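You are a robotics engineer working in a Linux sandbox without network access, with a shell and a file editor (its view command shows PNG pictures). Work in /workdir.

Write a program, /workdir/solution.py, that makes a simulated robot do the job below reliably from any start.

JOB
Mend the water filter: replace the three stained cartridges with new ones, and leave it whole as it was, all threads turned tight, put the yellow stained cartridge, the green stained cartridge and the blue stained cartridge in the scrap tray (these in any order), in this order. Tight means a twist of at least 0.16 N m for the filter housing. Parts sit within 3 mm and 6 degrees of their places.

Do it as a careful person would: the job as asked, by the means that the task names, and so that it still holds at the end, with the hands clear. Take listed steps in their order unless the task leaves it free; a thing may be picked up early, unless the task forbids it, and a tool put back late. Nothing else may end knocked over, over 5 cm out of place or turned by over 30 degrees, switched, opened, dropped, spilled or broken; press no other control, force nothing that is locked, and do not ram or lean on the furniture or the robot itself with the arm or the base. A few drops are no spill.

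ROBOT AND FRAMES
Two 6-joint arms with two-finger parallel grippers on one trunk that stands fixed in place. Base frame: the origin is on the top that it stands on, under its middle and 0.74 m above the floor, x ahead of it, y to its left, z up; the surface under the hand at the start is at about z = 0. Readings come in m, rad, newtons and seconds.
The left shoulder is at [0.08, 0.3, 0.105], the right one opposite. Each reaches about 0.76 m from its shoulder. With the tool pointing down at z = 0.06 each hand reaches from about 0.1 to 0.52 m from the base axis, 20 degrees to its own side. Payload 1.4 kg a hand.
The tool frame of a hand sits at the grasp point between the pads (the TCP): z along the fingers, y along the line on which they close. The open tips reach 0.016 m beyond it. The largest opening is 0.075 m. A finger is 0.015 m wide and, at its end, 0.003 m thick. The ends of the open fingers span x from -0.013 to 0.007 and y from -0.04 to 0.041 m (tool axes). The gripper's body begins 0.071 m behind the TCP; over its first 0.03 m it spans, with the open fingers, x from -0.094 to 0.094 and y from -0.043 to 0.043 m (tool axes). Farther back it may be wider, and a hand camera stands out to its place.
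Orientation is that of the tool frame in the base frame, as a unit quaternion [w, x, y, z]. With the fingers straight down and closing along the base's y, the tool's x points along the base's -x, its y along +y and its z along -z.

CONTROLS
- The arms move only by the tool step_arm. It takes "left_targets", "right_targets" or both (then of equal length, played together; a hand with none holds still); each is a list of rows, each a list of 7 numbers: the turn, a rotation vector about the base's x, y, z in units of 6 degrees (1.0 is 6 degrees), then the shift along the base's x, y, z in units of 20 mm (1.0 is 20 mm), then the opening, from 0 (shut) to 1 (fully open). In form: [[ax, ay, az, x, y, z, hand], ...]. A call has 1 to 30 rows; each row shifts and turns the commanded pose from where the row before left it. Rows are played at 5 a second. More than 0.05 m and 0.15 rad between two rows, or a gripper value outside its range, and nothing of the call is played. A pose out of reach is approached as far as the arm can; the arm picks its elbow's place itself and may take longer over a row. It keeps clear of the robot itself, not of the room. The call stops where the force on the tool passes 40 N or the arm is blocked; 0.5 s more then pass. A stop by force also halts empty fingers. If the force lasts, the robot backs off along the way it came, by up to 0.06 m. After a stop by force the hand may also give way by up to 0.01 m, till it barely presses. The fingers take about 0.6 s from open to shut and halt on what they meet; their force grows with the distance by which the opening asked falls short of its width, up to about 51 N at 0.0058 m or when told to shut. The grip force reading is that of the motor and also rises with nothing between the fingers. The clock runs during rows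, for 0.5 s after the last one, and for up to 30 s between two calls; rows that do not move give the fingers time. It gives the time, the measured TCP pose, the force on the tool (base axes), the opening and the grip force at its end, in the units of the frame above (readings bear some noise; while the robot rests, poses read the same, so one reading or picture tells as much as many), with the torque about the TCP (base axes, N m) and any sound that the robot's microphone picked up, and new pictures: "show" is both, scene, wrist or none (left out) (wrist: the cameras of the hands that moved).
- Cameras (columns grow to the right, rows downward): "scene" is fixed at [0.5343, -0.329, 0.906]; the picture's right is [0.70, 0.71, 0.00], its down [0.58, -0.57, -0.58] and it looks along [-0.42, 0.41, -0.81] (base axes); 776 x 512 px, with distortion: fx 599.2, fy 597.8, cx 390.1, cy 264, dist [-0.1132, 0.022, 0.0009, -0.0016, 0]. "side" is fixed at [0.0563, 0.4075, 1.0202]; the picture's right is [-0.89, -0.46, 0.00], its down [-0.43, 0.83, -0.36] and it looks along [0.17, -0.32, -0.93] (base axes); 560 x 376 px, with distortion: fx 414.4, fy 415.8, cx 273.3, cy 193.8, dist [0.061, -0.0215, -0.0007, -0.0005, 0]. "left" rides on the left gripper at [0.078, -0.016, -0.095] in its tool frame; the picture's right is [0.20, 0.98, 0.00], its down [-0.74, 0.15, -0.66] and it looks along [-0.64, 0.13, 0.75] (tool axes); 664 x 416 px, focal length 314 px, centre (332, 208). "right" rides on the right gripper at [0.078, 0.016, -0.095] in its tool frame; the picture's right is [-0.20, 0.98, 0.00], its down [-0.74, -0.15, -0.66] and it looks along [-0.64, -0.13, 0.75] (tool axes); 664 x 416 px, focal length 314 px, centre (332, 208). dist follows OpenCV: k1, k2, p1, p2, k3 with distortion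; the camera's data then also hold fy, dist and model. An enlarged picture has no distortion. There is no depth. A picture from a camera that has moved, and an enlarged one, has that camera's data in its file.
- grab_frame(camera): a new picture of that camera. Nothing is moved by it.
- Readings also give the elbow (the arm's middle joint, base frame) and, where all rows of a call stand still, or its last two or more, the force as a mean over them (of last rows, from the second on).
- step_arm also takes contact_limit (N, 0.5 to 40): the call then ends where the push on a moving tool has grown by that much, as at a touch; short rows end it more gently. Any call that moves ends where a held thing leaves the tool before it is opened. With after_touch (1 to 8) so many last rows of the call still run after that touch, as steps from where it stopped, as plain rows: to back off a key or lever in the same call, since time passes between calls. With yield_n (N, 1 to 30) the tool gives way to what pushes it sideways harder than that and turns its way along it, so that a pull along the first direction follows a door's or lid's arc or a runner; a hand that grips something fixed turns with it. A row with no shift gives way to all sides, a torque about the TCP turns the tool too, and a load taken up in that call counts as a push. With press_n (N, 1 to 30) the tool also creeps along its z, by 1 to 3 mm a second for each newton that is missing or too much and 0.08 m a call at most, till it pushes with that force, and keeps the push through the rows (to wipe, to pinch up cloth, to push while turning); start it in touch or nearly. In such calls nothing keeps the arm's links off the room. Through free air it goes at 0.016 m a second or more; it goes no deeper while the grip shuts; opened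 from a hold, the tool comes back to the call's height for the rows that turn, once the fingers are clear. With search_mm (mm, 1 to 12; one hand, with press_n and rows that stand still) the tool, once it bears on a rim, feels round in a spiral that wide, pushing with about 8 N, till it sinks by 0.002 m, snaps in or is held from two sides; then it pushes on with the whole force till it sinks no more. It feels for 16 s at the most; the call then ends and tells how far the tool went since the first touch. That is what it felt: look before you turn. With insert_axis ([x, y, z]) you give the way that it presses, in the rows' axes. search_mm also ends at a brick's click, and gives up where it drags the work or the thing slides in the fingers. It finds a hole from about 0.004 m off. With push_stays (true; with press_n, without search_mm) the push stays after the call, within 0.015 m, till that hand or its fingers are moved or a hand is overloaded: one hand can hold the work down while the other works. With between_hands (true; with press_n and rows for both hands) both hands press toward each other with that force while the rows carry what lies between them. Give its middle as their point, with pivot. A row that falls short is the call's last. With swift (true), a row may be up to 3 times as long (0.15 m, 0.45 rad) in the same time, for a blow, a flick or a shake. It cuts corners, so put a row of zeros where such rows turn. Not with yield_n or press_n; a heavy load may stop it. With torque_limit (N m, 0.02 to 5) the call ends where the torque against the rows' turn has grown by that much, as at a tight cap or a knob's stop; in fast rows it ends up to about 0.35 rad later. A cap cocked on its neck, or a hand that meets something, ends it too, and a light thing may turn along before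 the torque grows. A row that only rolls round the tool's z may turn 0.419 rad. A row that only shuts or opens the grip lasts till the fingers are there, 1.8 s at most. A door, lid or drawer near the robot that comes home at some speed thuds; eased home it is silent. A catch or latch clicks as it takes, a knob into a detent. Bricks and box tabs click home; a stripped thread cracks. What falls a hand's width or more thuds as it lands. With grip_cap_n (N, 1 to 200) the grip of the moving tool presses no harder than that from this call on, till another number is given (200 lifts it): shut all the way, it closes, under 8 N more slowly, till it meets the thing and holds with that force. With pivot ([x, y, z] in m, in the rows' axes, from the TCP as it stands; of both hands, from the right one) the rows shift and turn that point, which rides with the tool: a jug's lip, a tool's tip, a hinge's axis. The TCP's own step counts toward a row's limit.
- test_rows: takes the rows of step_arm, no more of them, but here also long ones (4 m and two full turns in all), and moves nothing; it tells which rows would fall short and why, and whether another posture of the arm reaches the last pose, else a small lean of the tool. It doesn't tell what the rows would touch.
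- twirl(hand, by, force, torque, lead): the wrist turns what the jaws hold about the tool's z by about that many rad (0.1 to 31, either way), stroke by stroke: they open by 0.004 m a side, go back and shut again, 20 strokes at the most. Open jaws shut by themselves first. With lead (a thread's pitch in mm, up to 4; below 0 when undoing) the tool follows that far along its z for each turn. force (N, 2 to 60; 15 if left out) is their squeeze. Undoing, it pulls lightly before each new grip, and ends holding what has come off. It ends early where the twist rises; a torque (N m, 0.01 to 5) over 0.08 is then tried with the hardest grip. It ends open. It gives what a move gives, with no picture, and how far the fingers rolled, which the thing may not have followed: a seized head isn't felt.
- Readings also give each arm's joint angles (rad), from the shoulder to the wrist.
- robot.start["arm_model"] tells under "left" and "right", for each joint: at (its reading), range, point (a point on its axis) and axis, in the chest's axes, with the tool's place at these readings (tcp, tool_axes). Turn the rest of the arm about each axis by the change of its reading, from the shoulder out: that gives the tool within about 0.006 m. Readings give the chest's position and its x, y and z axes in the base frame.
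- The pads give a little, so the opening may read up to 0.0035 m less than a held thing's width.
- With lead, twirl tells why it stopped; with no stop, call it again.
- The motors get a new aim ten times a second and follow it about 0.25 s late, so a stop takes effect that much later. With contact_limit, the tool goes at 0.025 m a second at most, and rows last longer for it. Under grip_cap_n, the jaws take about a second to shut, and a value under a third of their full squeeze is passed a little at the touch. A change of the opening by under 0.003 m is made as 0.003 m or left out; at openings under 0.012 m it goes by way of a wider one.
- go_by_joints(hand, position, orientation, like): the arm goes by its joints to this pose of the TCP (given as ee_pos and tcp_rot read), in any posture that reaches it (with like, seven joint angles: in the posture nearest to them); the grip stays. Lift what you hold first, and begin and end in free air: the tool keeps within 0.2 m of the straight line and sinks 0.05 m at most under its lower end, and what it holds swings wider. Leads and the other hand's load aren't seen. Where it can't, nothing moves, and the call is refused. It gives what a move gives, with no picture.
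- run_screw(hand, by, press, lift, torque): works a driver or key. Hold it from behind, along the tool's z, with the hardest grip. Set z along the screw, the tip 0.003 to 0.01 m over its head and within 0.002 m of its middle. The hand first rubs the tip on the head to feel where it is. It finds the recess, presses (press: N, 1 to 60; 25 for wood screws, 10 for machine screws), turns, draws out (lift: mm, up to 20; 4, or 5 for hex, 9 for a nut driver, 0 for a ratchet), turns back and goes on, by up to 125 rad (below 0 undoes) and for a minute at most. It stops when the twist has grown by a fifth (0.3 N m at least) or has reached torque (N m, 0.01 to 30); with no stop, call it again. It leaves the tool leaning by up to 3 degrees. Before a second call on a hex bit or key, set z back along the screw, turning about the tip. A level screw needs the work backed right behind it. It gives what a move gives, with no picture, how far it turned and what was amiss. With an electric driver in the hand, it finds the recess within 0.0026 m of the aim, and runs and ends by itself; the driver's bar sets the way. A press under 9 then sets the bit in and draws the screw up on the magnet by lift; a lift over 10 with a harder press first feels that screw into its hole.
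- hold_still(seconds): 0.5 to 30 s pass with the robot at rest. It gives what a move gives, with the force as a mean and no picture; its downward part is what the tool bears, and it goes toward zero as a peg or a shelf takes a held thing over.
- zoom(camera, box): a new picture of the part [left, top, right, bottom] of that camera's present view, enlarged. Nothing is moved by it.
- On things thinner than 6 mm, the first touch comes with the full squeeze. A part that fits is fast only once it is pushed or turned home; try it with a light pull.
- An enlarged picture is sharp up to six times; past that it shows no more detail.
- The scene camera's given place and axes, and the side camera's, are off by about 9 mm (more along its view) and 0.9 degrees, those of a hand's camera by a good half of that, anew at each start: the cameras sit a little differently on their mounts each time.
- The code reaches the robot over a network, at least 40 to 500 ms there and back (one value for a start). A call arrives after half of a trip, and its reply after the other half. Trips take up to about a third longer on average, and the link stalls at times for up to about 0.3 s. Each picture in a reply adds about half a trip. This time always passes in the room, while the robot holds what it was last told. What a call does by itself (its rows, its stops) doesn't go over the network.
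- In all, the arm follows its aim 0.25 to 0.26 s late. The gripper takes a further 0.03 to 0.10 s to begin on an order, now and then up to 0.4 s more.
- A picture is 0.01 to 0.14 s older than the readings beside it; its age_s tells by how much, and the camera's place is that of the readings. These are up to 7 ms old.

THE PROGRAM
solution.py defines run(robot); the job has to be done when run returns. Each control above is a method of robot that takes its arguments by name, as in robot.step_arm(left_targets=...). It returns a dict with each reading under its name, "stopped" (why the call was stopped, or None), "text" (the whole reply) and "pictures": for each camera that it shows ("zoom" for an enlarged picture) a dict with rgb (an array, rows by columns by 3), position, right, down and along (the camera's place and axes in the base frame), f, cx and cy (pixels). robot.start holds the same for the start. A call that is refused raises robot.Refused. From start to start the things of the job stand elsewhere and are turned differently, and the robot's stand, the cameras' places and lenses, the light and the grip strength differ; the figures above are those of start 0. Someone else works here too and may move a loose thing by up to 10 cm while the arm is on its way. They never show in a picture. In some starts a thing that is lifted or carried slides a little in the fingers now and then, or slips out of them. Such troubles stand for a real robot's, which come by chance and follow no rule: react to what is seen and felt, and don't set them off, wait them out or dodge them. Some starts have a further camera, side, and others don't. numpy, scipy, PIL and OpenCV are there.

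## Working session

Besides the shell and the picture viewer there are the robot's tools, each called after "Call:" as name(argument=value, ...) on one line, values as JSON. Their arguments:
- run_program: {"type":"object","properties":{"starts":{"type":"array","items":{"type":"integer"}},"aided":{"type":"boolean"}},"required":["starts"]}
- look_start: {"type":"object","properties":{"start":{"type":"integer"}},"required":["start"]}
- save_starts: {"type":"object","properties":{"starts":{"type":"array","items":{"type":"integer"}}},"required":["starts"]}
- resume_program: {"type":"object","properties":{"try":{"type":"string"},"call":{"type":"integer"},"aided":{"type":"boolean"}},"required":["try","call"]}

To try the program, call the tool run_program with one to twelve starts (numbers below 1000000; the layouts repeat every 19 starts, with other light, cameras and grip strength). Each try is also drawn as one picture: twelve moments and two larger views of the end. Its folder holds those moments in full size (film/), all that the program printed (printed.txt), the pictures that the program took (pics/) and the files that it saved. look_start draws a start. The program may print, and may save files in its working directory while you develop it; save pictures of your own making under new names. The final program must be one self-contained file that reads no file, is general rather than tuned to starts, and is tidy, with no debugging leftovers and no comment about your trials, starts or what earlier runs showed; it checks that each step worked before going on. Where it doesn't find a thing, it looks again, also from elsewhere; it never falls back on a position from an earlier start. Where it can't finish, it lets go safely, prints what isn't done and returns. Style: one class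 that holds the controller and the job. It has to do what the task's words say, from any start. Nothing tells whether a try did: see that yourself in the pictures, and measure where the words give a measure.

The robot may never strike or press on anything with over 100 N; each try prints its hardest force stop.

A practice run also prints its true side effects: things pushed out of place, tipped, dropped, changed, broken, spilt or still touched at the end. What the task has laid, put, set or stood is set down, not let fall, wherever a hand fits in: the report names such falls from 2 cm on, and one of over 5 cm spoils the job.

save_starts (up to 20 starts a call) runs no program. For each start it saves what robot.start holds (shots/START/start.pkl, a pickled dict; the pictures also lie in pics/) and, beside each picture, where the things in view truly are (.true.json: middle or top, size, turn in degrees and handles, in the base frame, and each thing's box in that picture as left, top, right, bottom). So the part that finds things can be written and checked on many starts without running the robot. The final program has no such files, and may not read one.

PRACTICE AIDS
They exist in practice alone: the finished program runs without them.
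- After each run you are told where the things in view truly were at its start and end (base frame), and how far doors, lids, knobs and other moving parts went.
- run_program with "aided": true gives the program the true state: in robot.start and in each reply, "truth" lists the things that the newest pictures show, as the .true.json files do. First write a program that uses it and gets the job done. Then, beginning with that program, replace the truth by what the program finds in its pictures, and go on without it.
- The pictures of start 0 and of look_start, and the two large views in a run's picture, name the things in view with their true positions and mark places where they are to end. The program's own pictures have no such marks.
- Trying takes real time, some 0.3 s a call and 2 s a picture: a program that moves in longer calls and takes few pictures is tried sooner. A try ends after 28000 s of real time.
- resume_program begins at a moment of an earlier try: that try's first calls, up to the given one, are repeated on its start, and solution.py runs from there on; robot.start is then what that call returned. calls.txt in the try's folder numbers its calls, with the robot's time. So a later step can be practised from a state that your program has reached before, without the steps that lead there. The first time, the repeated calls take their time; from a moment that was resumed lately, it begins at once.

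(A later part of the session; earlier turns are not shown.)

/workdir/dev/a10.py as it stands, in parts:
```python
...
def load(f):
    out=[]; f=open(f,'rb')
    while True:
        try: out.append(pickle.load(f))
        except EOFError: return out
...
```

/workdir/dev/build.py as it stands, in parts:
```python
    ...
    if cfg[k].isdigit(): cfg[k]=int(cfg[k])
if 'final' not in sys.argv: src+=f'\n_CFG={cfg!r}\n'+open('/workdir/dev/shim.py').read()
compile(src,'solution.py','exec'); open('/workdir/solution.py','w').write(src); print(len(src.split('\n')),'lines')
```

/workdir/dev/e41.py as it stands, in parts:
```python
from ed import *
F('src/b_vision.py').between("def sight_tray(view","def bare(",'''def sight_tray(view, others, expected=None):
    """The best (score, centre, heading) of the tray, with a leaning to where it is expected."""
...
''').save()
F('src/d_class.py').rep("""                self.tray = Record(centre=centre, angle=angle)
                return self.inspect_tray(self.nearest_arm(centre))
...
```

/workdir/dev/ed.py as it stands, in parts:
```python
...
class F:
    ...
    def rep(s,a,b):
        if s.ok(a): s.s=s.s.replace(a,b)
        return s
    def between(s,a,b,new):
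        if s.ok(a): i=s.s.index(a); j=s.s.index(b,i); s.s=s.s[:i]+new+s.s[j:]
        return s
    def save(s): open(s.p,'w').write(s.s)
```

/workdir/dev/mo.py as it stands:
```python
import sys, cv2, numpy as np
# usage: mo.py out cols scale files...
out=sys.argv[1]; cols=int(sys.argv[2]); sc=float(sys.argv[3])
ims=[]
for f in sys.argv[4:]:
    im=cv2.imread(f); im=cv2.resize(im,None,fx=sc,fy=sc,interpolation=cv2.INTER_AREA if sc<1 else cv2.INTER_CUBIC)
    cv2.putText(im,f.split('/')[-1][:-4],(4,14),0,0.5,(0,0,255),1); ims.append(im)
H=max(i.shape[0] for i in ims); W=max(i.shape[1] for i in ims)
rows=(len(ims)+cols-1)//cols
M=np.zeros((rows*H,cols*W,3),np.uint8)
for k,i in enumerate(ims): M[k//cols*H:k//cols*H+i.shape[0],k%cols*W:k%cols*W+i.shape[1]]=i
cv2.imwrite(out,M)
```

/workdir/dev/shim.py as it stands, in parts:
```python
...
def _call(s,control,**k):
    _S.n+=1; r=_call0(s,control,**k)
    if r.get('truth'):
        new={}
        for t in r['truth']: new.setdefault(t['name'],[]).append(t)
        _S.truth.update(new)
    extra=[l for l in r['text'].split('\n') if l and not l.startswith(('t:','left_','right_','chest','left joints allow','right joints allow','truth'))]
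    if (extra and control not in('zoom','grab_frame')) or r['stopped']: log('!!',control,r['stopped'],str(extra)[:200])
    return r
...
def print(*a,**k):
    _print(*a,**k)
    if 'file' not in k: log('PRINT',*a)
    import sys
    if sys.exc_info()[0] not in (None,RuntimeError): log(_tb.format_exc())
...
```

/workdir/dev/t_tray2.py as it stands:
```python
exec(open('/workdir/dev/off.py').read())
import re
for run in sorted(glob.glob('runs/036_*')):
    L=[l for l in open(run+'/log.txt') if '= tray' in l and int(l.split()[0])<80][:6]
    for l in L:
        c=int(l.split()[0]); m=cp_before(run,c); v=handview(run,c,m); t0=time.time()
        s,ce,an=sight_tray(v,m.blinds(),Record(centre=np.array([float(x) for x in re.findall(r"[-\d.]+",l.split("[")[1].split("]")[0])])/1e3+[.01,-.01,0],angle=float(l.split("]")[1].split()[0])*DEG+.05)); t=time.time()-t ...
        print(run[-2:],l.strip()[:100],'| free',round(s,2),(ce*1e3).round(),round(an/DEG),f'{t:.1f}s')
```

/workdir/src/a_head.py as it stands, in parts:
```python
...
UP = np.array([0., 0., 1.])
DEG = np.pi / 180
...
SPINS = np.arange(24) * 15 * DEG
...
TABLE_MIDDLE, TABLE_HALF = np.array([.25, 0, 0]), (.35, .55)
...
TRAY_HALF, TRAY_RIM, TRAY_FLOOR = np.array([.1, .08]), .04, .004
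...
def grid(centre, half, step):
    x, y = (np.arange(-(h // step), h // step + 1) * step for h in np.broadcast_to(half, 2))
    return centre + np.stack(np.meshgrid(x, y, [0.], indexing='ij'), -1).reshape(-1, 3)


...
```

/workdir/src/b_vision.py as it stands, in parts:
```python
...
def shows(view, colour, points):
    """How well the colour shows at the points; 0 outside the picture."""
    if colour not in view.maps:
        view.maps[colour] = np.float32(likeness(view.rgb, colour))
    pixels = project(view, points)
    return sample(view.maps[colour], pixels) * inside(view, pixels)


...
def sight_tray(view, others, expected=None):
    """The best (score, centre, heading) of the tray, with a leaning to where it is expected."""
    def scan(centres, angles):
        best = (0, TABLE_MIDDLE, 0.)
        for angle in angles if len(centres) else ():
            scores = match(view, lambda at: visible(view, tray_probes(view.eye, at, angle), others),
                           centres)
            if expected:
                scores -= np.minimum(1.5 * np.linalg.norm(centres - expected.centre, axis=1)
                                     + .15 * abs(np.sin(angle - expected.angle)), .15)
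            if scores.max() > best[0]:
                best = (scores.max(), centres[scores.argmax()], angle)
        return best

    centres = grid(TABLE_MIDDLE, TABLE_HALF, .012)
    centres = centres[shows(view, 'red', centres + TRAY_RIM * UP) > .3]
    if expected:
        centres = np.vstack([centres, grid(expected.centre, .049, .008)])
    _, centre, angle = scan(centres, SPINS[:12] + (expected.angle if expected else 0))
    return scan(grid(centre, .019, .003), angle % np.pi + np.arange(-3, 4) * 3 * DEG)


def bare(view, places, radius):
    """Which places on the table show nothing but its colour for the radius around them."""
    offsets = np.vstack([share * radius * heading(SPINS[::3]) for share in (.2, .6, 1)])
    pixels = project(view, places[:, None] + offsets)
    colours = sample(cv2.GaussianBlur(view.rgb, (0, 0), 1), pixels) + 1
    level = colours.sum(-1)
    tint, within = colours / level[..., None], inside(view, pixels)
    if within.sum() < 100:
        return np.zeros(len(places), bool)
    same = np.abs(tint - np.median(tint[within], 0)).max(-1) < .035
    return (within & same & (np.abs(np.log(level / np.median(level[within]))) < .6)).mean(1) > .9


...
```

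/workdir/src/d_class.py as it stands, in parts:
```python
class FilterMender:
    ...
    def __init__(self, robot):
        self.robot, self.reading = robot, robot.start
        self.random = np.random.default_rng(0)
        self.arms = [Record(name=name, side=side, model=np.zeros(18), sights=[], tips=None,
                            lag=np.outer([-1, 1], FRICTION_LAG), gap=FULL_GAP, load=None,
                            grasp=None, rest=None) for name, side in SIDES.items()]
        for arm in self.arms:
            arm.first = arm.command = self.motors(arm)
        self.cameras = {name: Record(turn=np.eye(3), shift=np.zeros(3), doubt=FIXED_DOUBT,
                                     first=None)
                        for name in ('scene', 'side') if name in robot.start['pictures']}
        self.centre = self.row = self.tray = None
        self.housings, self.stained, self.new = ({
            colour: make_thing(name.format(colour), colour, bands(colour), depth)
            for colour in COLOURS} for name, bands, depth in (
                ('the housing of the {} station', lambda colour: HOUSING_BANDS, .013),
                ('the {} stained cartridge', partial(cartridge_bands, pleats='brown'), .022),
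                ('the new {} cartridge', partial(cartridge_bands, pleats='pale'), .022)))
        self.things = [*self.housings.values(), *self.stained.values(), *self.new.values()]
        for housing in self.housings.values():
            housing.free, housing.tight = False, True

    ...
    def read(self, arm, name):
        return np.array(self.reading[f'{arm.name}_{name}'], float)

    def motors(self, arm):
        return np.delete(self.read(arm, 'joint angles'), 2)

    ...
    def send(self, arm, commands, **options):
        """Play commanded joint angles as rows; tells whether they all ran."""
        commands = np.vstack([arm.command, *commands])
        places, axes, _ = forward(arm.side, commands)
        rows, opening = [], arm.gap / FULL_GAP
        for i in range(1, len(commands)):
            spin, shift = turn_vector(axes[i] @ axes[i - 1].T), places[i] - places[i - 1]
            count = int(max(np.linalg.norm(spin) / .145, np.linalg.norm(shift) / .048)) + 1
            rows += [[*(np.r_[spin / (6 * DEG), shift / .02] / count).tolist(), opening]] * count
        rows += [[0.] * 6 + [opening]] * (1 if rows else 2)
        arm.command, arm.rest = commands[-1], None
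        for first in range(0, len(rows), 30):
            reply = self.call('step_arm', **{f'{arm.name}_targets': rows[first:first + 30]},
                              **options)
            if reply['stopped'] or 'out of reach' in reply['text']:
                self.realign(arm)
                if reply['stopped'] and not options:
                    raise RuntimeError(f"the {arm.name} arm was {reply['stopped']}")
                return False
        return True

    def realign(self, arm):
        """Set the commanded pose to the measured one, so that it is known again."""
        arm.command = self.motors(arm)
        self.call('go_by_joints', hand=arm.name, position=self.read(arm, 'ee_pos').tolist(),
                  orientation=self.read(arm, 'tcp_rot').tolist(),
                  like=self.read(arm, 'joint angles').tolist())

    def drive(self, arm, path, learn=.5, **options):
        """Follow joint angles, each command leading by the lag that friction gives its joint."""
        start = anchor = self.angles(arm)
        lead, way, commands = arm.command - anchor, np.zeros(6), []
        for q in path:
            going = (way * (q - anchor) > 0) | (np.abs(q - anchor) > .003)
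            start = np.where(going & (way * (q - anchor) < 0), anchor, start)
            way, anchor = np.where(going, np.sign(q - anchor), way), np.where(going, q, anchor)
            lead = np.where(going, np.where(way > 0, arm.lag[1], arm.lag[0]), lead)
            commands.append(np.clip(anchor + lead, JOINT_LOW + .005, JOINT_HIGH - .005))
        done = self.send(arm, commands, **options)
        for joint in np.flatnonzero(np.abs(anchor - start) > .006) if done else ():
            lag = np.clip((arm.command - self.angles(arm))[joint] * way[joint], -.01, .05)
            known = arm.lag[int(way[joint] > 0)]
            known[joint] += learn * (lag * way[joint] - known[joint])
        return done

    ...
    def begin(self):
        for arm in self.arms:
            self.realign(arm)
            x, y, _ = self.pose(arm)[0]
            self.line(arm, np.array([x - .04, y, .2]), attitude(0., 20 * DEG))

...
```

View /tmp/m.png

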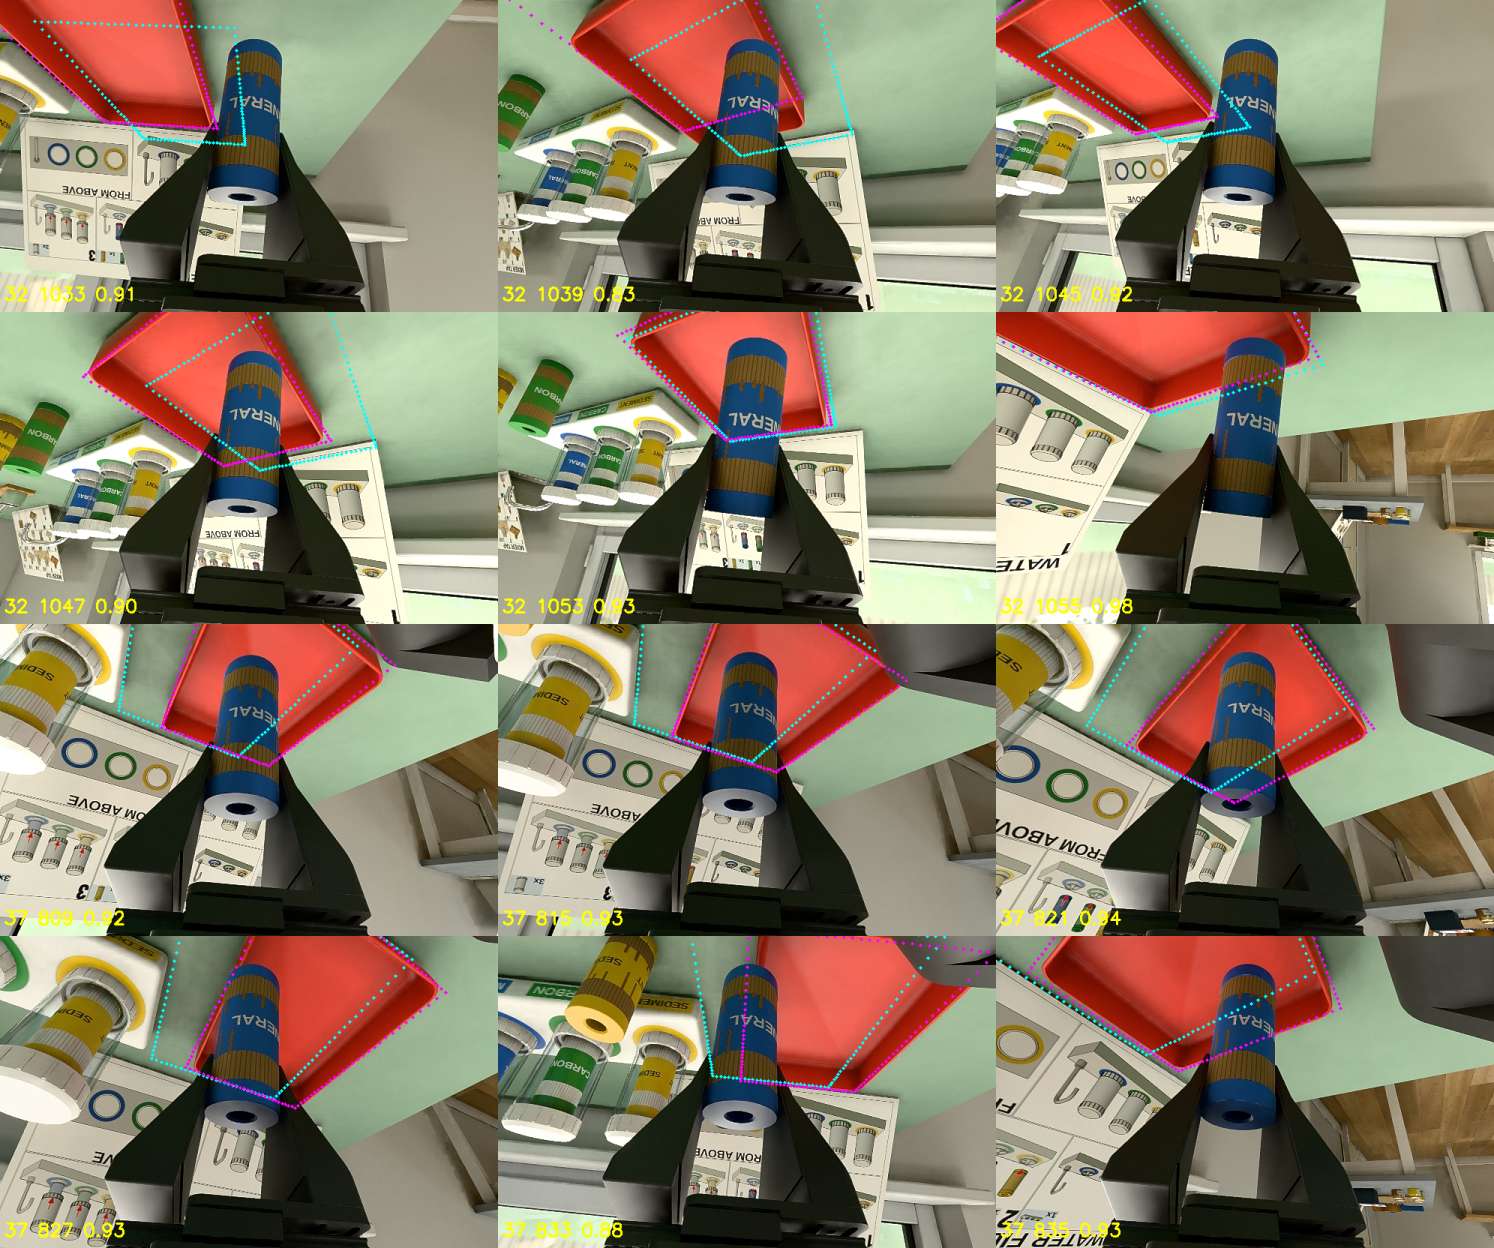

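Call:
resume_program(try="036_start56", call=457, aided=true)

```text
start 56: the program ran to its end; ended at 1002 s after 3 calls; force stops 0; side effects: filter green is still touched; picture: runs/037_start56/film.png
truly, at the start (base frame, m): filter cartridge middle [0.062, -0.134, 0.048], turned 23.0 degrees; filter cartridge middle [0.207, -0.192, 0.048], turned 156.0 degrees; filter cartridge middle [0.272, -0.337, 0.048], turned 136.0 degrees; filter housing middle [0.295, 0.137, 0.093], turned -90.0 degrees; filter housing middle [0.295, 0.042, 0.093], turned -90.0 degrees; filter housing middle [0.295, -0.053, 0.093], turned -90.0 degrees; stained cartridge middle [0.295, 0.137, 0.082], turned -90.0 degrees; stained cartridge middle [0.295, 0.042, 0.082], turned -90.0 degrees; stained cartridge middle [0.295, -0.053, 0.082], turned -90.0 degrees; filter scrap top [0.245, 0.315, 0.004], turned -90.0 degrees; leaflet middle [0.508, 0.291, 0.133], turned -91.0 degrees; scrap tray middle [0.245, 0.315, 0.02], turned -90.0 degrees; filter base middle [0.295, 0.015, 0.085], turned -90.0 degrees; swivel spout middle [0.295, -0.613, 0.052], turned 0.0 degrees; spout rest middle [0.295, -0.613, 0.023], turned 0.0 degrees; limiter ring middle [0.155, -0.535, 0.005], turned -90.0 degrees
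truly, at the end (base frame, m): filter cartridge middle [0.062, -0.134, 0.048], turned 23.0 degrees; filter cartridge middle [0.308, 0.023, 0.144], turned 51.0 degrees; filter cartridge middle [0.295, -0.053, 0.082], turned -169.0 degrees; filter housing middle [0.295, 0.137, 0.093], turned -90.0 degrees; filter housing middle [0.145, -0.15, 0.059], turned -172.0 degrees; filter housing middle [0.295, -0.053, 0.093], turned 77.0 degrees; stained cartridge middle [0.295, 0.137, 0.082], turned -90.0 degrees; stained cartridge middle [0.119, -0.025, 0.048], turned -103.0 degrees; stained cartridge middle [0.128, 0.072, 0.048], turned -112.0 degrees; filter scrap top [0.245, 0.315, 0.004], turned -90.0 degrees; filter base middle [0.295, 0.015, 0.085], turned -90.0 degrees; scrap tray middle [0.245, 0.315, 0.02], turned -90.0 degrees; leaflet middle [0.508, 0.291, 0.133], turned -91.0 degrees
```

```bash
cd /workdir; cut -c1-300 runs/037_start56/log.txt | grep -v "^truth"; ls runs/037_start56/pics/*.png; python dev/mo.py /tmp/m.png 2 1 $(ls runs/037_start56/pics/*.png | tail -3)
```

```text
   0 /workdir/runs/036_start56/cp/457.pkl
 457 t: 1000.7
left_ee_pos: [0.1516, 0.5001, 0.2255]
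left_tcp_rot: [0.175, -0.528, 0.824, 0.111]
left_contact_force: [0.2, 0.6, 0.7]
left_moment: [0.03, -0.02, -0.03]
left_finger_gap: 0.075
left_finger_force: 0.1
left_joint angles: [-1.143, -0.328, 0.0, 1.696, 1.356, 1.567, -0.003]
left_elbow: [0.033, 0.241, 0.3551]
right_ee_pos: [0.3148, 0.0144, 0.1614]
right_tcp_rot: [0.262, 0.038, 0.964, -0.021]
right_contact_force: [-3.5, -5.0, -3.1]
right_moment: [-0.07, 0.13, 0.07]
right_finger_gap: 0.0354
right_finger_force: 33.0
right_joint angles: [0.995, 0.379, 0.0, 1.239, 1.271, 2.046, 1.014]
right_elbow: [0.124, -0.201, 0.3501]
right joints allow a turn about the tool's z of: [0.873, -3.142]
chest position: [-0.0002, -0.0001, 0.105]
chest axes: [[1.0, 0.0, 0.0], [0.0, 1.0, 0.0], [0.0, 0.0, 1.0]]
 457 pose [339.9  50.8 166.7] motors [0.995, 0.379, 1.239, 1.271, 2.046, 1.014]
runs/037_start56/pics/509_side.png
runs/037_start56/pics/510_right.png
runs/037_start56/pics/511_scene.png
```

View /tmp/m.png

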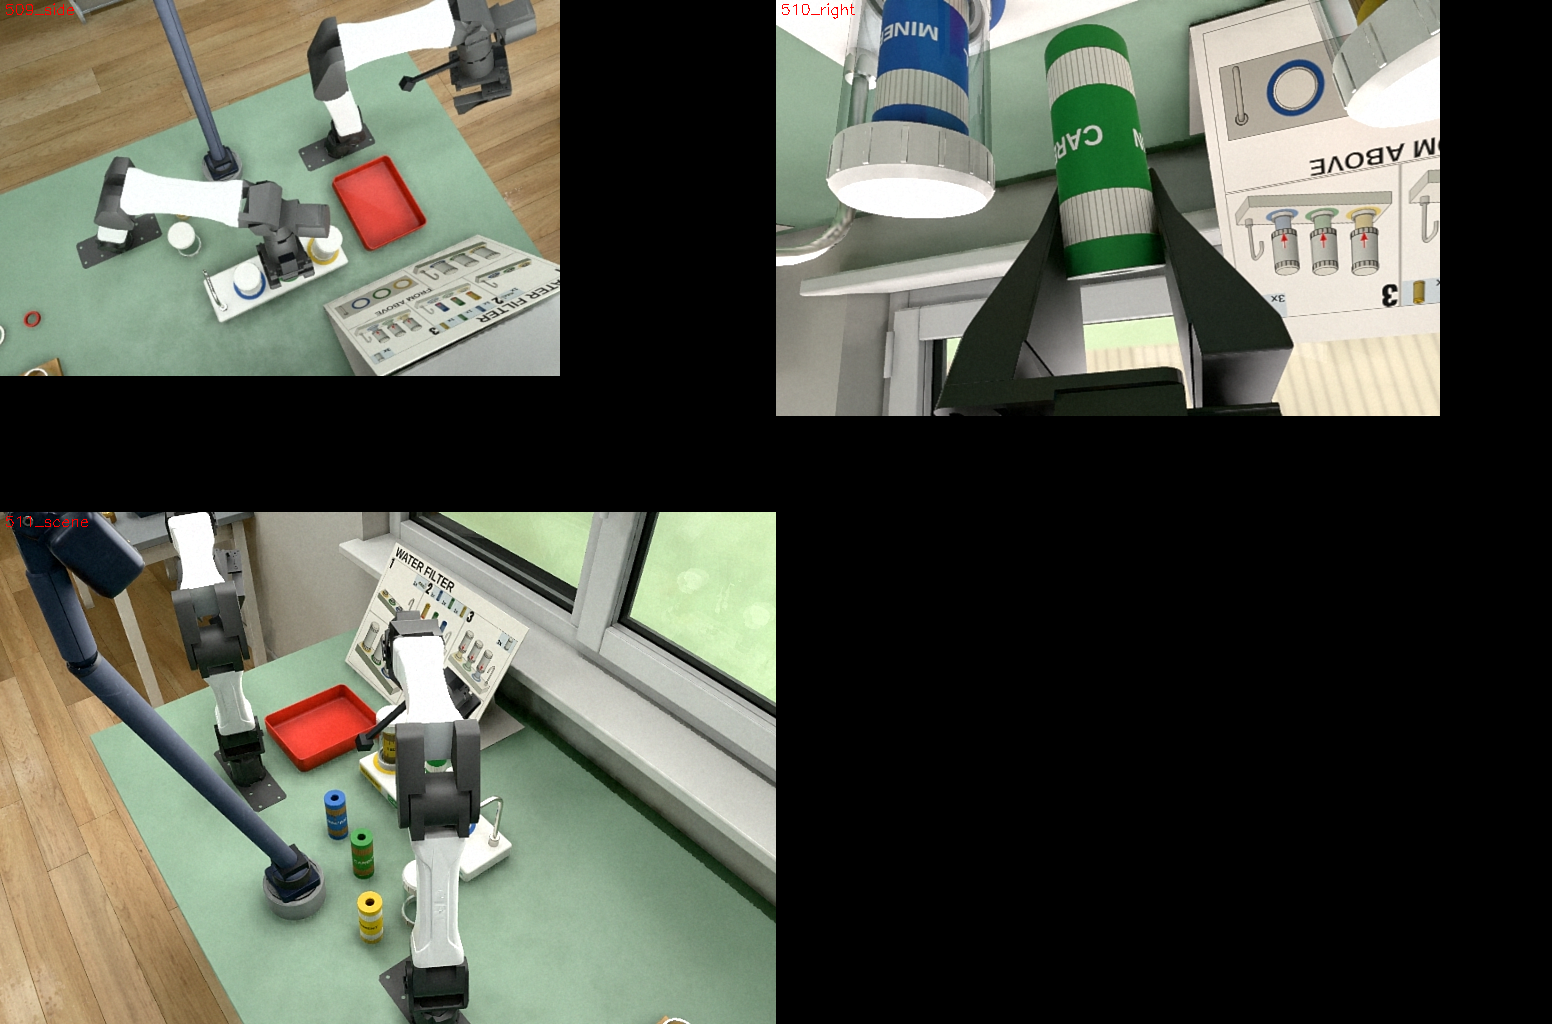

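```bash
cd /workdir; python - <<'E'
exec(open('/workdir/dev/off.py').read())
cs=sorted(int(p.split('/')[-1][:-4]) for p in glob.glob('runs/036_start56/cp/*.pkl'))
for c in cs:
    d=pickle.load(open(f'runs/036_start56/cp/{c}.pkl','rb')); a=d['arms'][1]
    print(c,(a.lag*1e3).round().astype(int).tolist(), a.command.round(3) if c in(457,458) else '')
E
sed -n 538,556p runs/036_start56/log.txt | cut -c1-200
```

```text
4 [[-10, -21, -23, -26, -19, -19], [6, 18, 19, 26, 20, 16]] 
29 [[-11, -22, -19, -26, -20, -16], [4, 13, 18, 28, 16, 12]] 
42 [[-11, -22, -19, -26, -20, -16], [4, 13, 18, 28, 16, 12]] 
63 [[-9, -19, -25, -29, -27, -21], [8, 18, 16, 28, 21, 21]] 
68 [[-10, -23, -25, -29, -26, -19], [8, 18, 19, 28, 21, 21]] 
88 [[-6, -18, -23, -29, -24, -18], [8, 16, 17, 28, 21, 23]] 
143 [[-5, -31, -20, -27, -23, -14], [7, 20, 19, 25, 22, 24]] 
164 [[-7, -24, -20, -27, -23, -16], [7, 20, 19, 23, 22, 24]] 
182 [[-7, -24, -20, -27, -23, -16], [7, 20, 19, 23, 22, 24]] 
205 [[-7, -35, -22, -29, -22, -17], [8, 20, 16, 23, 25, 20]] 
228 [[-7, -26, -22, -29, -22, -17], [8, 20, 16, 25, 25, 18]] 
338 [[-10, -26, -27, -29, -26, -23], [5, 24, 20, 29, 23, 17]] 
400 [[-12, -20, -27, -27, -26, -23], [5, 24, 15, 29, 20, 17]] 
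424 [[-33, -47, -12, -50, -28, -8], [26, -7, 28, 36, 27, 28]] 
444 [[-1, -50, 5, -36, 5, 9], [22, -10, 40, 21, 47, 44]] 
457 [[-20, -43, -9, -6, -49, -46], [11, -4, 22, 31, 49, 46]] [1.   0.4  1.12 1.4  2.1  1.06]
458 [[-20, -43, -9, -6, -49, -46], [11, -4, 22, 31, 49, 46]] [1.   0.4  1.12 1.4  2.1  1.06]
477 [[1, -50, -7, -33, 10, 8], [13, -5, 42, 32, 50, 45]] 
506 [[-7, -33, -7, -39, -1, 0], [13, -5, 26, 32, 50, 45]] 
541 [[-7, -33, -7, -39, -1, 0], [13, -5, 26, 32, 50, 45]] 
579 [[-7, -33, -7, -39, -1, 0], [13, -5, 26, 32, 50, 45]] 
597 [[-7, -33, -7, -39, -1, 0], [13, -5, 26, 32, 50, 45]] 
614 [[-7, -33, -7, -39, -1, 0], [13, -5, 26, 32, 50, 45]] 
644 [[-7, -33, -7, -39, -1, 0], [13, -5, 26, 32, 50, 45]] 
667 [[-7, -33, -7, -39, -1, 0], [13, -5, 26, 32, 50, 45]] 
712 [[-7, -33, -7, -39, -1, 0], [13, -5, 26, 32, 50, 45]] 
731 [[-7, -33, -7, -39, -1, 0], [13, -5, 26, 32, 50, 45]] 
750 [[-7, -33, -7, -39, -1, 0], [13, -5, 26, 32, 50, 45]] 
765 [[-15, -38, 4, -50, -24, -1], [5, -10, 50, 5, 43, 36]] 
776 [[-15, -46, -11, -43, -22, -16], [4, 19, 29, 17, 33, 28]] 
 444 ---- t=969 real=979 cpu=41
 444 > transfer the new green cartridge station
 444  = plan (0.35,right,part[41.9  0.  59.8],part[321.3  72.2  34. ])
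 444  > pick right the new green cartridge part[41.9  0.  59.8]
 444   > seek right the new green cartridge .
 445    travel r [ 231.3 -199.5  158.9] az 81 tilt 14 e=[-2.4  1.1 -5.5] clr 41
 446     fit n1 w0 edges 102 share 0.82 score 1.00 d=[ 0.7 -0.3  0.3] cam [-0.   0.  -0.1] [0. 0. 0.]
 446     findings [(0.82, [241.0, -166.0, 48.0])]
 446     = the new green cartridge table seated False foot [ 240.7 -166.2    0.3] tilt 0.1 hd 72 TRUE [ 207. -192.   48.] tilt 0 yaw 156.0 d=[33.8 25.8 -0.2]
 446    = the new green cartridge table seated False foot [ 240.7 -166.2    0.3] tilt 0.1 hd 72 TRUE [ 207. -192.   48.] tilt 0 yaw 156.0 d=[33.8 25.8 -0.2]
 447   travel r [ 240.8 -166.2  128.3] az 102 tilt 35 e=[-1.8  6.4 -4.1] clr 11
 448    fit n1 w0 edges 65 share 0.86 score 1.00 d=[-1.2  1.9  0. ] cam [ 0.1 -0.1  0.3] [ 0.  0. -0.]
 448   = check [-1.2  1.9  0. ]  TRUE [ 207. -192.   48.] tilt 0 yaw 156.0 d=[32.5 27.8 -0.2]
 451   line r [ 239.5 -164.2   73.3] e=[-0.4  1.5 -1.3] er=[-0.1  0.4  0.7] F=[0.1 1.4 2. ] M=[-11.   9.  -4.] gap=56.0 gf=0
 452   = grip F=[ 1.2 -0.2  3.2] M=[-18.   7.   2.] gap=35.4 gf=33
 453   line r [ 240.8 -166.2  133.3] e=[-2.4  2.8 -3.4] er=[ 0.5 -0.7  0.4] F=[-0.9  2.3 -3.6] M=[-2. -5. -9.] gap=35.4 gf=33
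 453  > insert right
 455   travel r [214.6  55.8 212.5] az 13 tilt 31 e=[ 1.5 -1.9 -1.8] clr 37
 456    fit n1 w0 edges 84 share 0.81 score 0.87 d=[ 0.2 -0.9  0.1] cam [-0.  0. -0.] [0. 0. 0.]
```

```bash
cd /workdir; awk '$1>=385 && $1<=426' runs/036_start56/log.txt | grep -v " fit \|findings" | cut -c1-220; grep -h '!!' runs/036_*/log.txt | sed 's/^ *[0-9]* *//' | sed 's/[0-9.]\+/N/g' | cut -c1-200 | sort | uniq -c | sort -rn | head -20
```

```text
 385  = grip F=[-5.4  2.3 -0.6] M=[  3. -27.   9.] gap=56.9 gf=33
 386    !! step_arm stopped in row 3 (left hand): the torque grew by the amount asked; the commanded pose is now the measured one ['stopped in row 3 (left hand): the torque grew by the amount asked; the commanded pose is
 387   line l [321.2  71.2 147.4] e=[-0.8  4.3 -2.2] er=[  -2.1   -1.7 -132.1] F=[ 0.8 -0.7  0. ] M=[16. 52. -4.] gap=56.9 gf=32
 390   = stop False F=[ 2.1 -1.5  4.1] M=[ -8. -56. -13.] gap=56.9 gf=33
 392   line l [321.2  71.2 147.4] e=[-2.2 -0.7 -0.1] er=[-0.4  0.9 -1.2] F=[-2.5  4.2 -1. ] M=[-7.  1. -9.] gap=56.9 gf=32
 392  = stroke False F=[-2.5  4.2 -1. ] M=[-7.  1. -9.] gap=56.9 gf=32
 394  line l [321.2  71.2 145.3] e=[0.7 1.5 0. ] er=[-0.7  0.3 -0.4] F=[-5.4  1.5 -3. ] M=[  3. -10.   4.] gap=75.0 gf=0
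 395  = grip F=[-3.9  2.5 -0.4] M=[-1. -7.  7.] gap=57.1 gf=33
 397   line l [321.2  71.2 148.3] e=[-2.7  1.4 -1.2] er=[-0.3  1.  -1.2] F=[-2.7  5.  -2.8] M=[-7.  0. -7.] gap=57.1 gf=32
 397  = stroke False F=[-2.7  5.  -2.8] M=[-7.  0. -7.] gap=57.1 gf=32
 399  line l [321.2  71.2 145.3] e=[ 1.   2.9 -4. ] er=[-0.2 -0.3 -0.2] F=[ 2.7 -4.   1.9] M=[10.  0.  7.] gap=75.0 gf=0
 400  line l [321.2  71.2 185.3] e=[ 0.9  1.3 -1. ] er=[ 0.1 -0.1 -0.9] F=[-2.7  3.7 -3.9] M=[-8. -4. -7.] gap=75.0 gf=0
 400 ---- t=881 real=888 cpu=37
 400 > park the housing of the green station station
 401  = plan (0.73,right,part[52.5  0.  90.9],part[ 175. -125.    0.])
 401  > pick right the housing of the green station part[52.5  0.  90.9]
 401   > seek right the housing of the green station .
 402    travel l [161.4 548.6 235.5] az 61 tilt 28 e=[-0.5 -4.  -0.8] clr 94
 404    travel r [286.8  42.7 192. ] az 52 tilt 15 e=[ 2.1  5.7 -4. ] clr 25
 405     = filter True [321.2  71.2  34. ] 91.9
 405    = the housing of the green station station seated True foot [320.9  71.4  39.9] tilt 0.3 hd 8 off [-0.2  0.2  5.9] TRUE [295.  42.  99.] tilt 0 yaw 133.0 d=[26.2 29.5 -0.1]
 406   travel r [321.4  71.5 199.9] az 54 tilt 30 e=[ 4.3  3.8 -8.6] clr 30
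 407   = check [ 1.4 -0.9  0. ]  TRUE [295.  42.  99.] tilt 0 yaw 133.0 d=[27.6 28.6 -0.1]
 411   line r [322.8  70.6 144.9] e=[ 1.7  1.2 -5.7] er=[-1.   0.7  0.2] F=[2.1 4.6 2.8] M=[-10.   1. -11.] gap=74.7 gf=0
 412   = grip F=[2.2 3.8 0.5] M=[-8.  0. -6.] gap=56.6 gf=28
 413   line r [324.7  72.8 150.8] e=[2.5 0.7 5.5] er=[ 0.  -0.   0.1] F=[-2.  -1.  -3.1] M=[ 8. -3.  5.] gap=56.6 gf=28
 414   line r [321.4  71.5 245.6] e=[ 1.3  2.3 -2.1] er=[-0.9  0.6  0.6] F=[-2.2 -5.4 -6.3] M=[11. -1.  8.] gap=56.6 gf=28
 414  > set_down right part[ 175. -125.    0.] table
 415   travel r [ 177.7 -124.3  160. ] az 15 tilt 29 e=[ 2.2  1.9 -7.7] clr 30
 416   = load None grip [ 1.6 -0.3 -5.9] tilt 27.3 -1.7 TRUE [ 143. -147.  110.] tilt 3 yaw 96.0 d=[33.3 25.6  0.8]
 417   line r [ 173.5 -121.2  112.5] e=[ -1.8  -8.9 -10.2] er=[-3.8  0.5 -0.4] F=[-2.7 -0.4 -3.5] M=[ 1. -8. -9.] gap=56.4 gf=26
 418   line r [ 173.5 -121.2   98.5] e=[1.4 1.1 2.5] er=[-0.2 -1.  -0.1] F=[0.2 0.3 7.2] M=[-28.  17.  -1.] gap=56.4 gf=27
 419   line r [ 173.5 -121.2   94.5] e=[2.  2.4 4.4] er=[-0.3 -0.4 -0.4] F=[-2.4 -3.6 12.8] M=[-22.  16.  -1.] gap=56.3 gf=27
 420   line r [ 173.5 -121.2   90.5] e=[3.1 3.6 9.9] er=[ 0.6 -1.  -0.7] F=[-0.3 -2.8 14. ] M=[-25.  14.  -4.] gap=56.3 gf=27
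 420   > release right rec part[ 175. -125.    0.] table
 422    line r [ 173.5 -121.2  160.5] e=[ 1.6  0.7 -5.7] er=[-1.6  0.2  0.2] F=[-2.6 -0.4 -3.6] M=[ 5. -6. -4.] gap=75.0 gf=0
 422    > seek right the housing of the green station .
 423     travel r [ 165.2 -169.4  153.8] az 93 tilt 22 e=[ 0.9 -1.7 -3.3] clr 27
 424      = the housing of the green station table seated False foot [ 179.  -123.7   -0. ] tilt 0.1 hd 128 TRUE [ 145. -150.   59.] tilt 0 yaw -172.0 d=[34.  26.4 -0. ]
 424     = the housing of the green station table seated False foot [ 179.  -123.7   -0. ] tilt 0.1 hd 128 TRUE [ 145. -150.   59.] tilt 0 yaw -172.0 d=[34.  26.4 -0. ]
 424 ---- t=934 real=942 cpu=39
 424 > park the green stained cartridge tray
 425  = plan (0.89,right,part[25.   0.  68.6],part[150.   0.   0.])
 425  > pick right the green stained cartridge part[25.   0.  68.6]
 425   > seek right the green stained cartridge .
 426    travel r [229.5  13.5 191.6] az 61 tilt 15 e=[-7.   2.   2.2] clr 37
    554 !! step_arm None ['head pan, tilt: [-N, N]']
    548 !! step_arm None ['head pan, tilt: [N, N]']
     94 !! step_arm stopped in row N (left hand): the torque grew by the amount asked; the commanded pose is now the measured one ['stopped in row N (left hand): the torque grew by the amount asked; the comma
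     35 !! step_arm stopped in row N (right hand): the torque grew by the amount asked; the commanded pose is now the measured one ['stopped in row N (right hand): the torque grew by the amount asked; the com
     22 !! go_by_joints None ['head pan, tilt: [N, N]']
     20 !! step_arm stopped in row N (left hand): the torque grew by the amount asked; the commanded pose is now the measured one ['head pan, tilt: [N, N]', 'stopped in row N (left hand): the torque grew by t
     18 !! go_by_joints None ['head pan, tilt: [-N, N]']
      9 !! step_arm stopped in row N (right hand): the torque grew by the amount asked; the commanded pose is now the measured one ['head pan, tilt: [-N, N]', 'stopped in row N (right hand): the torque grew b
      6 !! step_arm stopped in row N (left hand): the held thing left the tool; the commanded pose is now the measured one ['head pan, tilt: [-N, N]', 'stopped in row N (left hand): the held thing left the to
      2 !! step_arm None ['right hand out of reach, approached as far as the arm can: row N (row N: joint N at its end (N is at the shoulder); short by N m and N rad)']
      1 !! step_arm stopped in row N (right hand): the held thing left the tool; the commanded pose is now the measured one ['stopped in row N (right hand): the held thing left the tool; the commanded pose is
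      1 !! step_arm stopped in row N (right hand): the held thing left the tool; the commanded pose is now the measured one ['head pan, tilt: [-N, N]', 'stopped in row N (right hand): the held thing left the 
```

```bash
cd /workdir; cat > dev/t_lag.py <<'E'
import sys,glob,pickle,numpy as np
from types import SimpleNamespace as Record
for run in sorted(sum((glob.glob('/workdir/runs/'+a+'*') for a in sys.argv[1:]),[])):
    cs=sorted(int(p.split('/')[-1][:-4]) for p in glob.glob(run+'/cp/*.pkl')); out=[]
    base=np.array([.008,.022,.02,.026,.02,.019])
    D=[[np.abs(a.lag-np.outer([-1,1],base)).mean()*1e3 for a in pickle.load(open(f'{run}/cp/{c}.pkl','rb'))['arms']] for c in cs]
    D=np.array(D).round().astype(int)
    print(run[-11:],'L',*D[:,0],'| R',*D[:,1])
E
python dev/t_lag.py 036 033
```

```text
033_start19 L 2 2 3 4 4 4 5 4 4 5 5 5 4 4 5 5 6 4 3 6 9 5 6 3 | R 2 2 2 3 4 4 4 4 4 4 4 4 4 12 11 17 13 13 13 13 13 13 13 13
033_start20 L 2 2 3 3 3 3 4 6 5 5 6 7 9 6 5 7 7 7 7 5 4 6 5 6 5 2 | R 1 3 3 2 3 3 3 3 3 3 3 3 3 3 3 3 3 12 9 9 9 9 9 9 9 9
033_start25 L 1 2 3 4 4 4 6 5 4 5 5 3 3 3 3 4 3 3 4 4 3 6 4 3 3 3 5 7 6 4 | R 2 3 3 3 2 2 2 2 2 2 2 2 2 2 2 2 2 2 2 2 2 2 2 2 2 2 2 2 2 2
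033_start26 L 3 3 4 4 4 4 6 5 5 4 5 4 3 3 3 4 4 4 4 3 3 4 4 3 3 2 | R 1 3 3 4 4 4 4 4 4 3 3 3 3 3 3 3 9 9 9 9 9 9 9 9 9 9
033_start28 L 2 3 4 5 5 5 9 6 5 4 8 8 4 4 5 4 3 5 4 3 3 3 5 4 4 | R 2 3 3 3 3 3 3 3 3 3 3 3 3 3 3 3 3 3 3 3 3 3 3 3 3
033_start29 L 1 2 3 3 3 3 3 11 13 13 13 13 13 13 13 13 13 13 13 13 13 13 13 13 13 13 13 13 13 13 13 13 13 13 13 13 13 13 13 13 13 13 13 13 13 13 13 13 13 13 13 13 13 13 13 13 13 13 13 13 13 13 13 13 13 13 13 13 13 13 13 13 13 13 13 13 13 13 13 13 13 13 13 13 13 13 13 13 13 13 | R 1 2 2 3 3 3 4 4 4 3 5 6 5 5 6 6 5 6 6 7 6 6 6 5 6 5 5 5 5 4 5 5 5 5 5 3 3 4 3 3 4 4 3 3 3 3 3 3 4 3 4 4 5 3 4 5 5 5 5 4 4 4 6 5 5 5 6 6 5 7 5 5 6 7 6 5 7 7 8 6 5 4 7 6 7 6 7 8 10 9
033_start31 L 2 2 3 3 3 7 9 4 4 5 6 3 4 4 4 4 3 3 3 6 6 6 6 5 | R 2 3 3 3 3 5 6 5 5 5 5 5 5 5 5 5 7 7 7 7 7 7 7 7
033_start32 L 2 4 3 3 3 4 4 6 3 5 5 4 4 4 3 3 5 5 3 3 3 3 3 5 2 4 4 3 4 6 | R 2 3 3 3 4 3 5 3 3 3 3 3 3 3 3 6 4 4 4 24 19 19 24 20 20 20 20 20 20 20
033_start33 L 1 2 3 3 3 3 3 3 3 3 5 5 5 13 11 11 11 11 9 4 3 5 6 6 6 3 | R 2 3 3 4 5 5 4 6 4 4 4 3 4 5 5 4 4 3 4 4 4 4 4 13 11 11
033_start35 L 2 2 3 3 3 3 3 4 6 6 6 6 6 6 6 6 6 6 6 6 6 6 6 6 6 6 6 6 6 6 6 6 6 6 6 6 6 6 6 6 6 6 6 6 6 6 6 6 6 6 6 6 6 6 6 6 6 6 6 6 6 6 6 6 6 6 6 6 6 6 6 6 6 6 | R 2 2 2 2 2 2 4 3 4 7 9 7 6 6 7 5 4 5 4 5 4 4 5 5 8 6 6 6 7 8 8 7 8 9 9 10 8 9 11 10 10 10 10 11 9 8 9 10 10 12 10 12 10 11 12 7 5 5 5 17 21 21 23 23 25 25 26 26 26 26 26 26 26 25
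033_start36 L 2 2 3 4 4 4 4 5 4 6 6 5 4 5 4 4 5 4 5 4 5 5 7 5 | R 1 2 2 4 5 5 5 4 4 4 4 4 4 4 4 13 12 12 12 12 12 12 12 12
033_start37 L 1 2 3 3 3 3 3 4 4 6 5 6 5 13 3 3 3 3 2 2 3 3 3 3 3 3 5 3 3 3 3 4 4 5 6 5 5 5 5 | R 1 2 2 3 2 2 2 2 2 3 3 3 2 2 2 2 2 2 15 12 12 12 17 19 19 19 19 19 18 17 19 19 19 19 19 19 19 19 19
036_start38 L 2 5 3 3 3 4 4 4 4 5 6 4 3 3 3 3 5 3 3 4 5 4 5 3 4 4 6 | R 2 4 4 3 3 3 3 3 3 3 3 3 3 3 3 6 6 6 6 6 6 6 6 6 6 6 6
036_start39 L 2 3 3 3 3 3 3 4 3 4 6 4 4 6 5 5 6 3 2 4 4 5 4 3 4 4 4 4 | R 2 2 2 4 3 4 4 4 4 18 15 15 15 15 15 22 16 16 16 16 16 16 16 16 16 16 16 16
036_start41 L 2 3 4 4 5 4 4 4 5 7 8 8 18 17 20 21 21 21 21 17 17 24 22 25 12 6 4 5 | R 2 3 3 2 3 4 6 4 5 5 5 3 3 4 4 8 8 6 4 4 4 4 4 4 4 4 4 4
036_start42 L 2 3 3 3 3 4 3 3 3 4 4 3 3 3 4 4 4 4 3 3 4 4 3 2 3 3 4 | R 2 3 3 3 2 3 2 17 17 17 17 17 17 17 25 24 26 25 25 25 25 24 21 21 21 21 21
036_start44 L 2 2 3 3 2 3 3 4 4 7 5 3 4 4 4 6 7 5 4 3 2 3 3 4 3 3 3 2 3 | R 2 2 2 4 3 3 3 3 3 3 3 3 3 17 15 15 15 15 15 15 15 15 15 15 15 15 15 15 15
036_start45 L 3 3 4 3 4 4 3 4 3 3 4 4 3 3 5 5 3 4 4 4 5 3 3 3 4 3 5 | R 2 3 3 3 3 3 4 4 4 4 4 4 4 4 4 4 4 4 4 4 4 4 4 4 4 4 4
036_start48 L 2 3 5 5 5 5 5 9 8 8 10 10 10 10 18 16 16 16 8 9 4 4 5 4 3 3 3 | R 2 3 3 3 3 3 3 3 3 4 4 2 4 5 3 6 7 3 4 14 15 17 16 16 16 16 9
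036_start50 L 1 11 3 3 3 7 6 6 5 6 5 4 4 5 4 4 6 4 4 5 3 5 4 3 4 4 5 | R 2 3 3 4 3 5 5 5 5 5 5 5 5 4 3 3 3 3 3 3 3 3 3 3 3 3 3
036_start51 L 2 5 3 3 4 5 5 3 5 7 6 6 4 3 4 3 3 4 3 4 7 6 4 4 5 5 4 | R 2 4 4 3 3 4 3 3 3 3 3 3 3 3 3 10 12 12 12 12 12 16 17 17 17 17 17
036_start52 L 1 2 5 5 4 3 5 3 3 3 4 3 3 3 2 3 2 3 2 4 4 3 4 3 4 | R 3 3 3 3 4 4 4 4 4 4 4 4 4 4 4 4 4 4 4 4 4 4 4 4 4
036_start54 L 2 2 3 3 3 3 3 4 4 4 4 11 7 14 12 12 12 12 12 12 12 12 12 12 12 12 12 14 16 7 7 8 12 11 10 8 9 9 8 7 | R 2 3 3 2 2 2 4 3 4 3 4 3 3 3 4 4 5 4 4 4 3 3 5 4 4 4 4 3 3 3 3 3 3 3 3 3 3 3 3 3
036_start56 L 2 7 4 4 4 3 3 3 3 3 3 2 7 4 4 4 4 4 4 7 6 10 11 11 10 5 4 5 5 5 | R 1 3 3 3 2 3 3 2 2 3 2 3 3 15 20 18 18 19 15 15 15 15 15 15 15 15 15 15 18 9
```

```bash
cd /workdir/dev; cat > e42.py <<'E'
from ed import *
F('src/b_vision.py').between("    centres = grid(TABLE_MIDDLE, TABLE_HALF, .012)\n","def bare(",'''    centres = grid(TABLE_MIDDLE, TABLE_HALF, .012)
    rough = [scan(centres[shows(view, 'red', centres + TRAY_RIM * UP) > .3], SPINS[:12])]
    if expected:
        rough.append(scan(grid(expected.centre, .065, .008),
                          expected.angle + np.arange(-2, 3) * 6 * DEG))
    return max((scan(grid(centre, .019, .003), angle + np.arange(-3, 4) * 3 * DEG)
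                for _, centre, angle in rough), key=lambda found: found[0])


''').save()
F('src/d_class.py').rep("""        self.centre = self.row = self.tray = None
""","""        self.centre = self.row = self.tray = self.working = None
""").rep('''        """Set the commanded pose to the measured one, so that it is known again."""
        arm.command = self.motors(arm)
''','''        """Set the commanded pose to the measured one, so that it is known again."""
        arm.command, self.working = self.motors(arm), arm
''').rep('''that friction gives its joint."""
''','''that friction gives its joint."""
        if arm is not self.working:
            self.realign(arm)
''').rep("""            self.realign(arm)
            x, y, _ =""","""            x, y, _ =""").save()
F('dev/shim.py').rep("'left joints allow',","'head pan','left joints allow',").save()
E
python e42.py; cd ..; python dev/t_tray2.py | cut -c1-150| tail -9; python dev/t_tray.py; python dev/build.py noside=1
```

```text
51 67  = tray True [298. 246.   0.] 0 [[0.295, 0.265, 0.02]] | free 0.97 [297. 249.   0.] 3 0.6s
52 42  = tray False [436. 180.   0.] 81 [[0.431, 0.226, 0.02]] | free 0.85 [424. 231.   0.] 132 0.6s
52 44  = tray False [436. 180.   0.] 81 [[0.431, 0.226, 0.02]] | free 0.85 [424. 231.   0.] 135 0.6s
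52 46  = tray False [436. 180.   0.] 81 [[0.431, 0.226, 0.02]] | free 0.85 [427. 228.   0.] 132 0.6s
52 51  = tray False [436. 180.   0.] 81 [[0.431, 0.226, 0.02]] | free 0.85 [427. 231.   0.] 132 0.6s
52 53  = tray False [436. 180.   0.] 81 [[0.431, 0.226, 0.02]] | free 0.85 [424. 234.   0.] 132 0.6s
52 55  = tray False [436. 180.   0.] 81 [[0.431, 0.226, 0.02]] | free 0.85 [424. 228.   0.] 132 0.6s
54 41  = tray True [317. 212.   0.] -3 [[0.295, 0.215, 0.02]] | free 0.99 [322. 210.   0.] 0 0.6s
56 68  = tray True [262. 342.   0.] 0 [[0.245, 0.315, 0.02]] | free 0.98 [259. 342.   0.] 3 0.6s
033_start32 1033 [316. 294.   0.] 0.0 0.9131517055386299 [271. 258.   0.] 0.0
033_start32 1039 [316. 294.   0.] 0.0 0.9180667712300397 [280. 255.   0.] 0.0
033_start32 1045 [316. 294.   0.] 0.0 0.9233677613533312 [277. 261.   0.] 0.0
033_start32 1047 [316. 294.   0.] 0.0 0.8996881485604169 [282. 251.   0.] 0.0
033_start32 1053 [280. 261.   0.] 0.0 0.9267026335771914 [274. 256.   0.] 0.0
033_start32 1055 [280. 261.   0.] 0.0 0.9857697505292424 [277. 252.   0.] 0.0
033_start37 809 [244. 273.   0.] 0.0 0.9244997728608804 [241. 318.   0.] 3.0
033_start37 815 [244. 273.   0.] 0.0 0.9320846114639694 [249. 318.   0.] 0.0
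033_start37 821 [244. 273.   0.] 0.0 0.9398314866396053 [241. 313.   0.] 0.0
033_start37 827 [244. 273.   0.] 0.0 0.9276496065635584 [244. 316.   0.] -3.0
033_start37 833 [244. 273.   0.] 0.0 0.8791010086990961 [250. 312.   0.] 0.0
033_start37 835 [244. 273.   0.] 0.0 0.9343201724917921 [236. 316.   0.] 0.0
2052 lines
```

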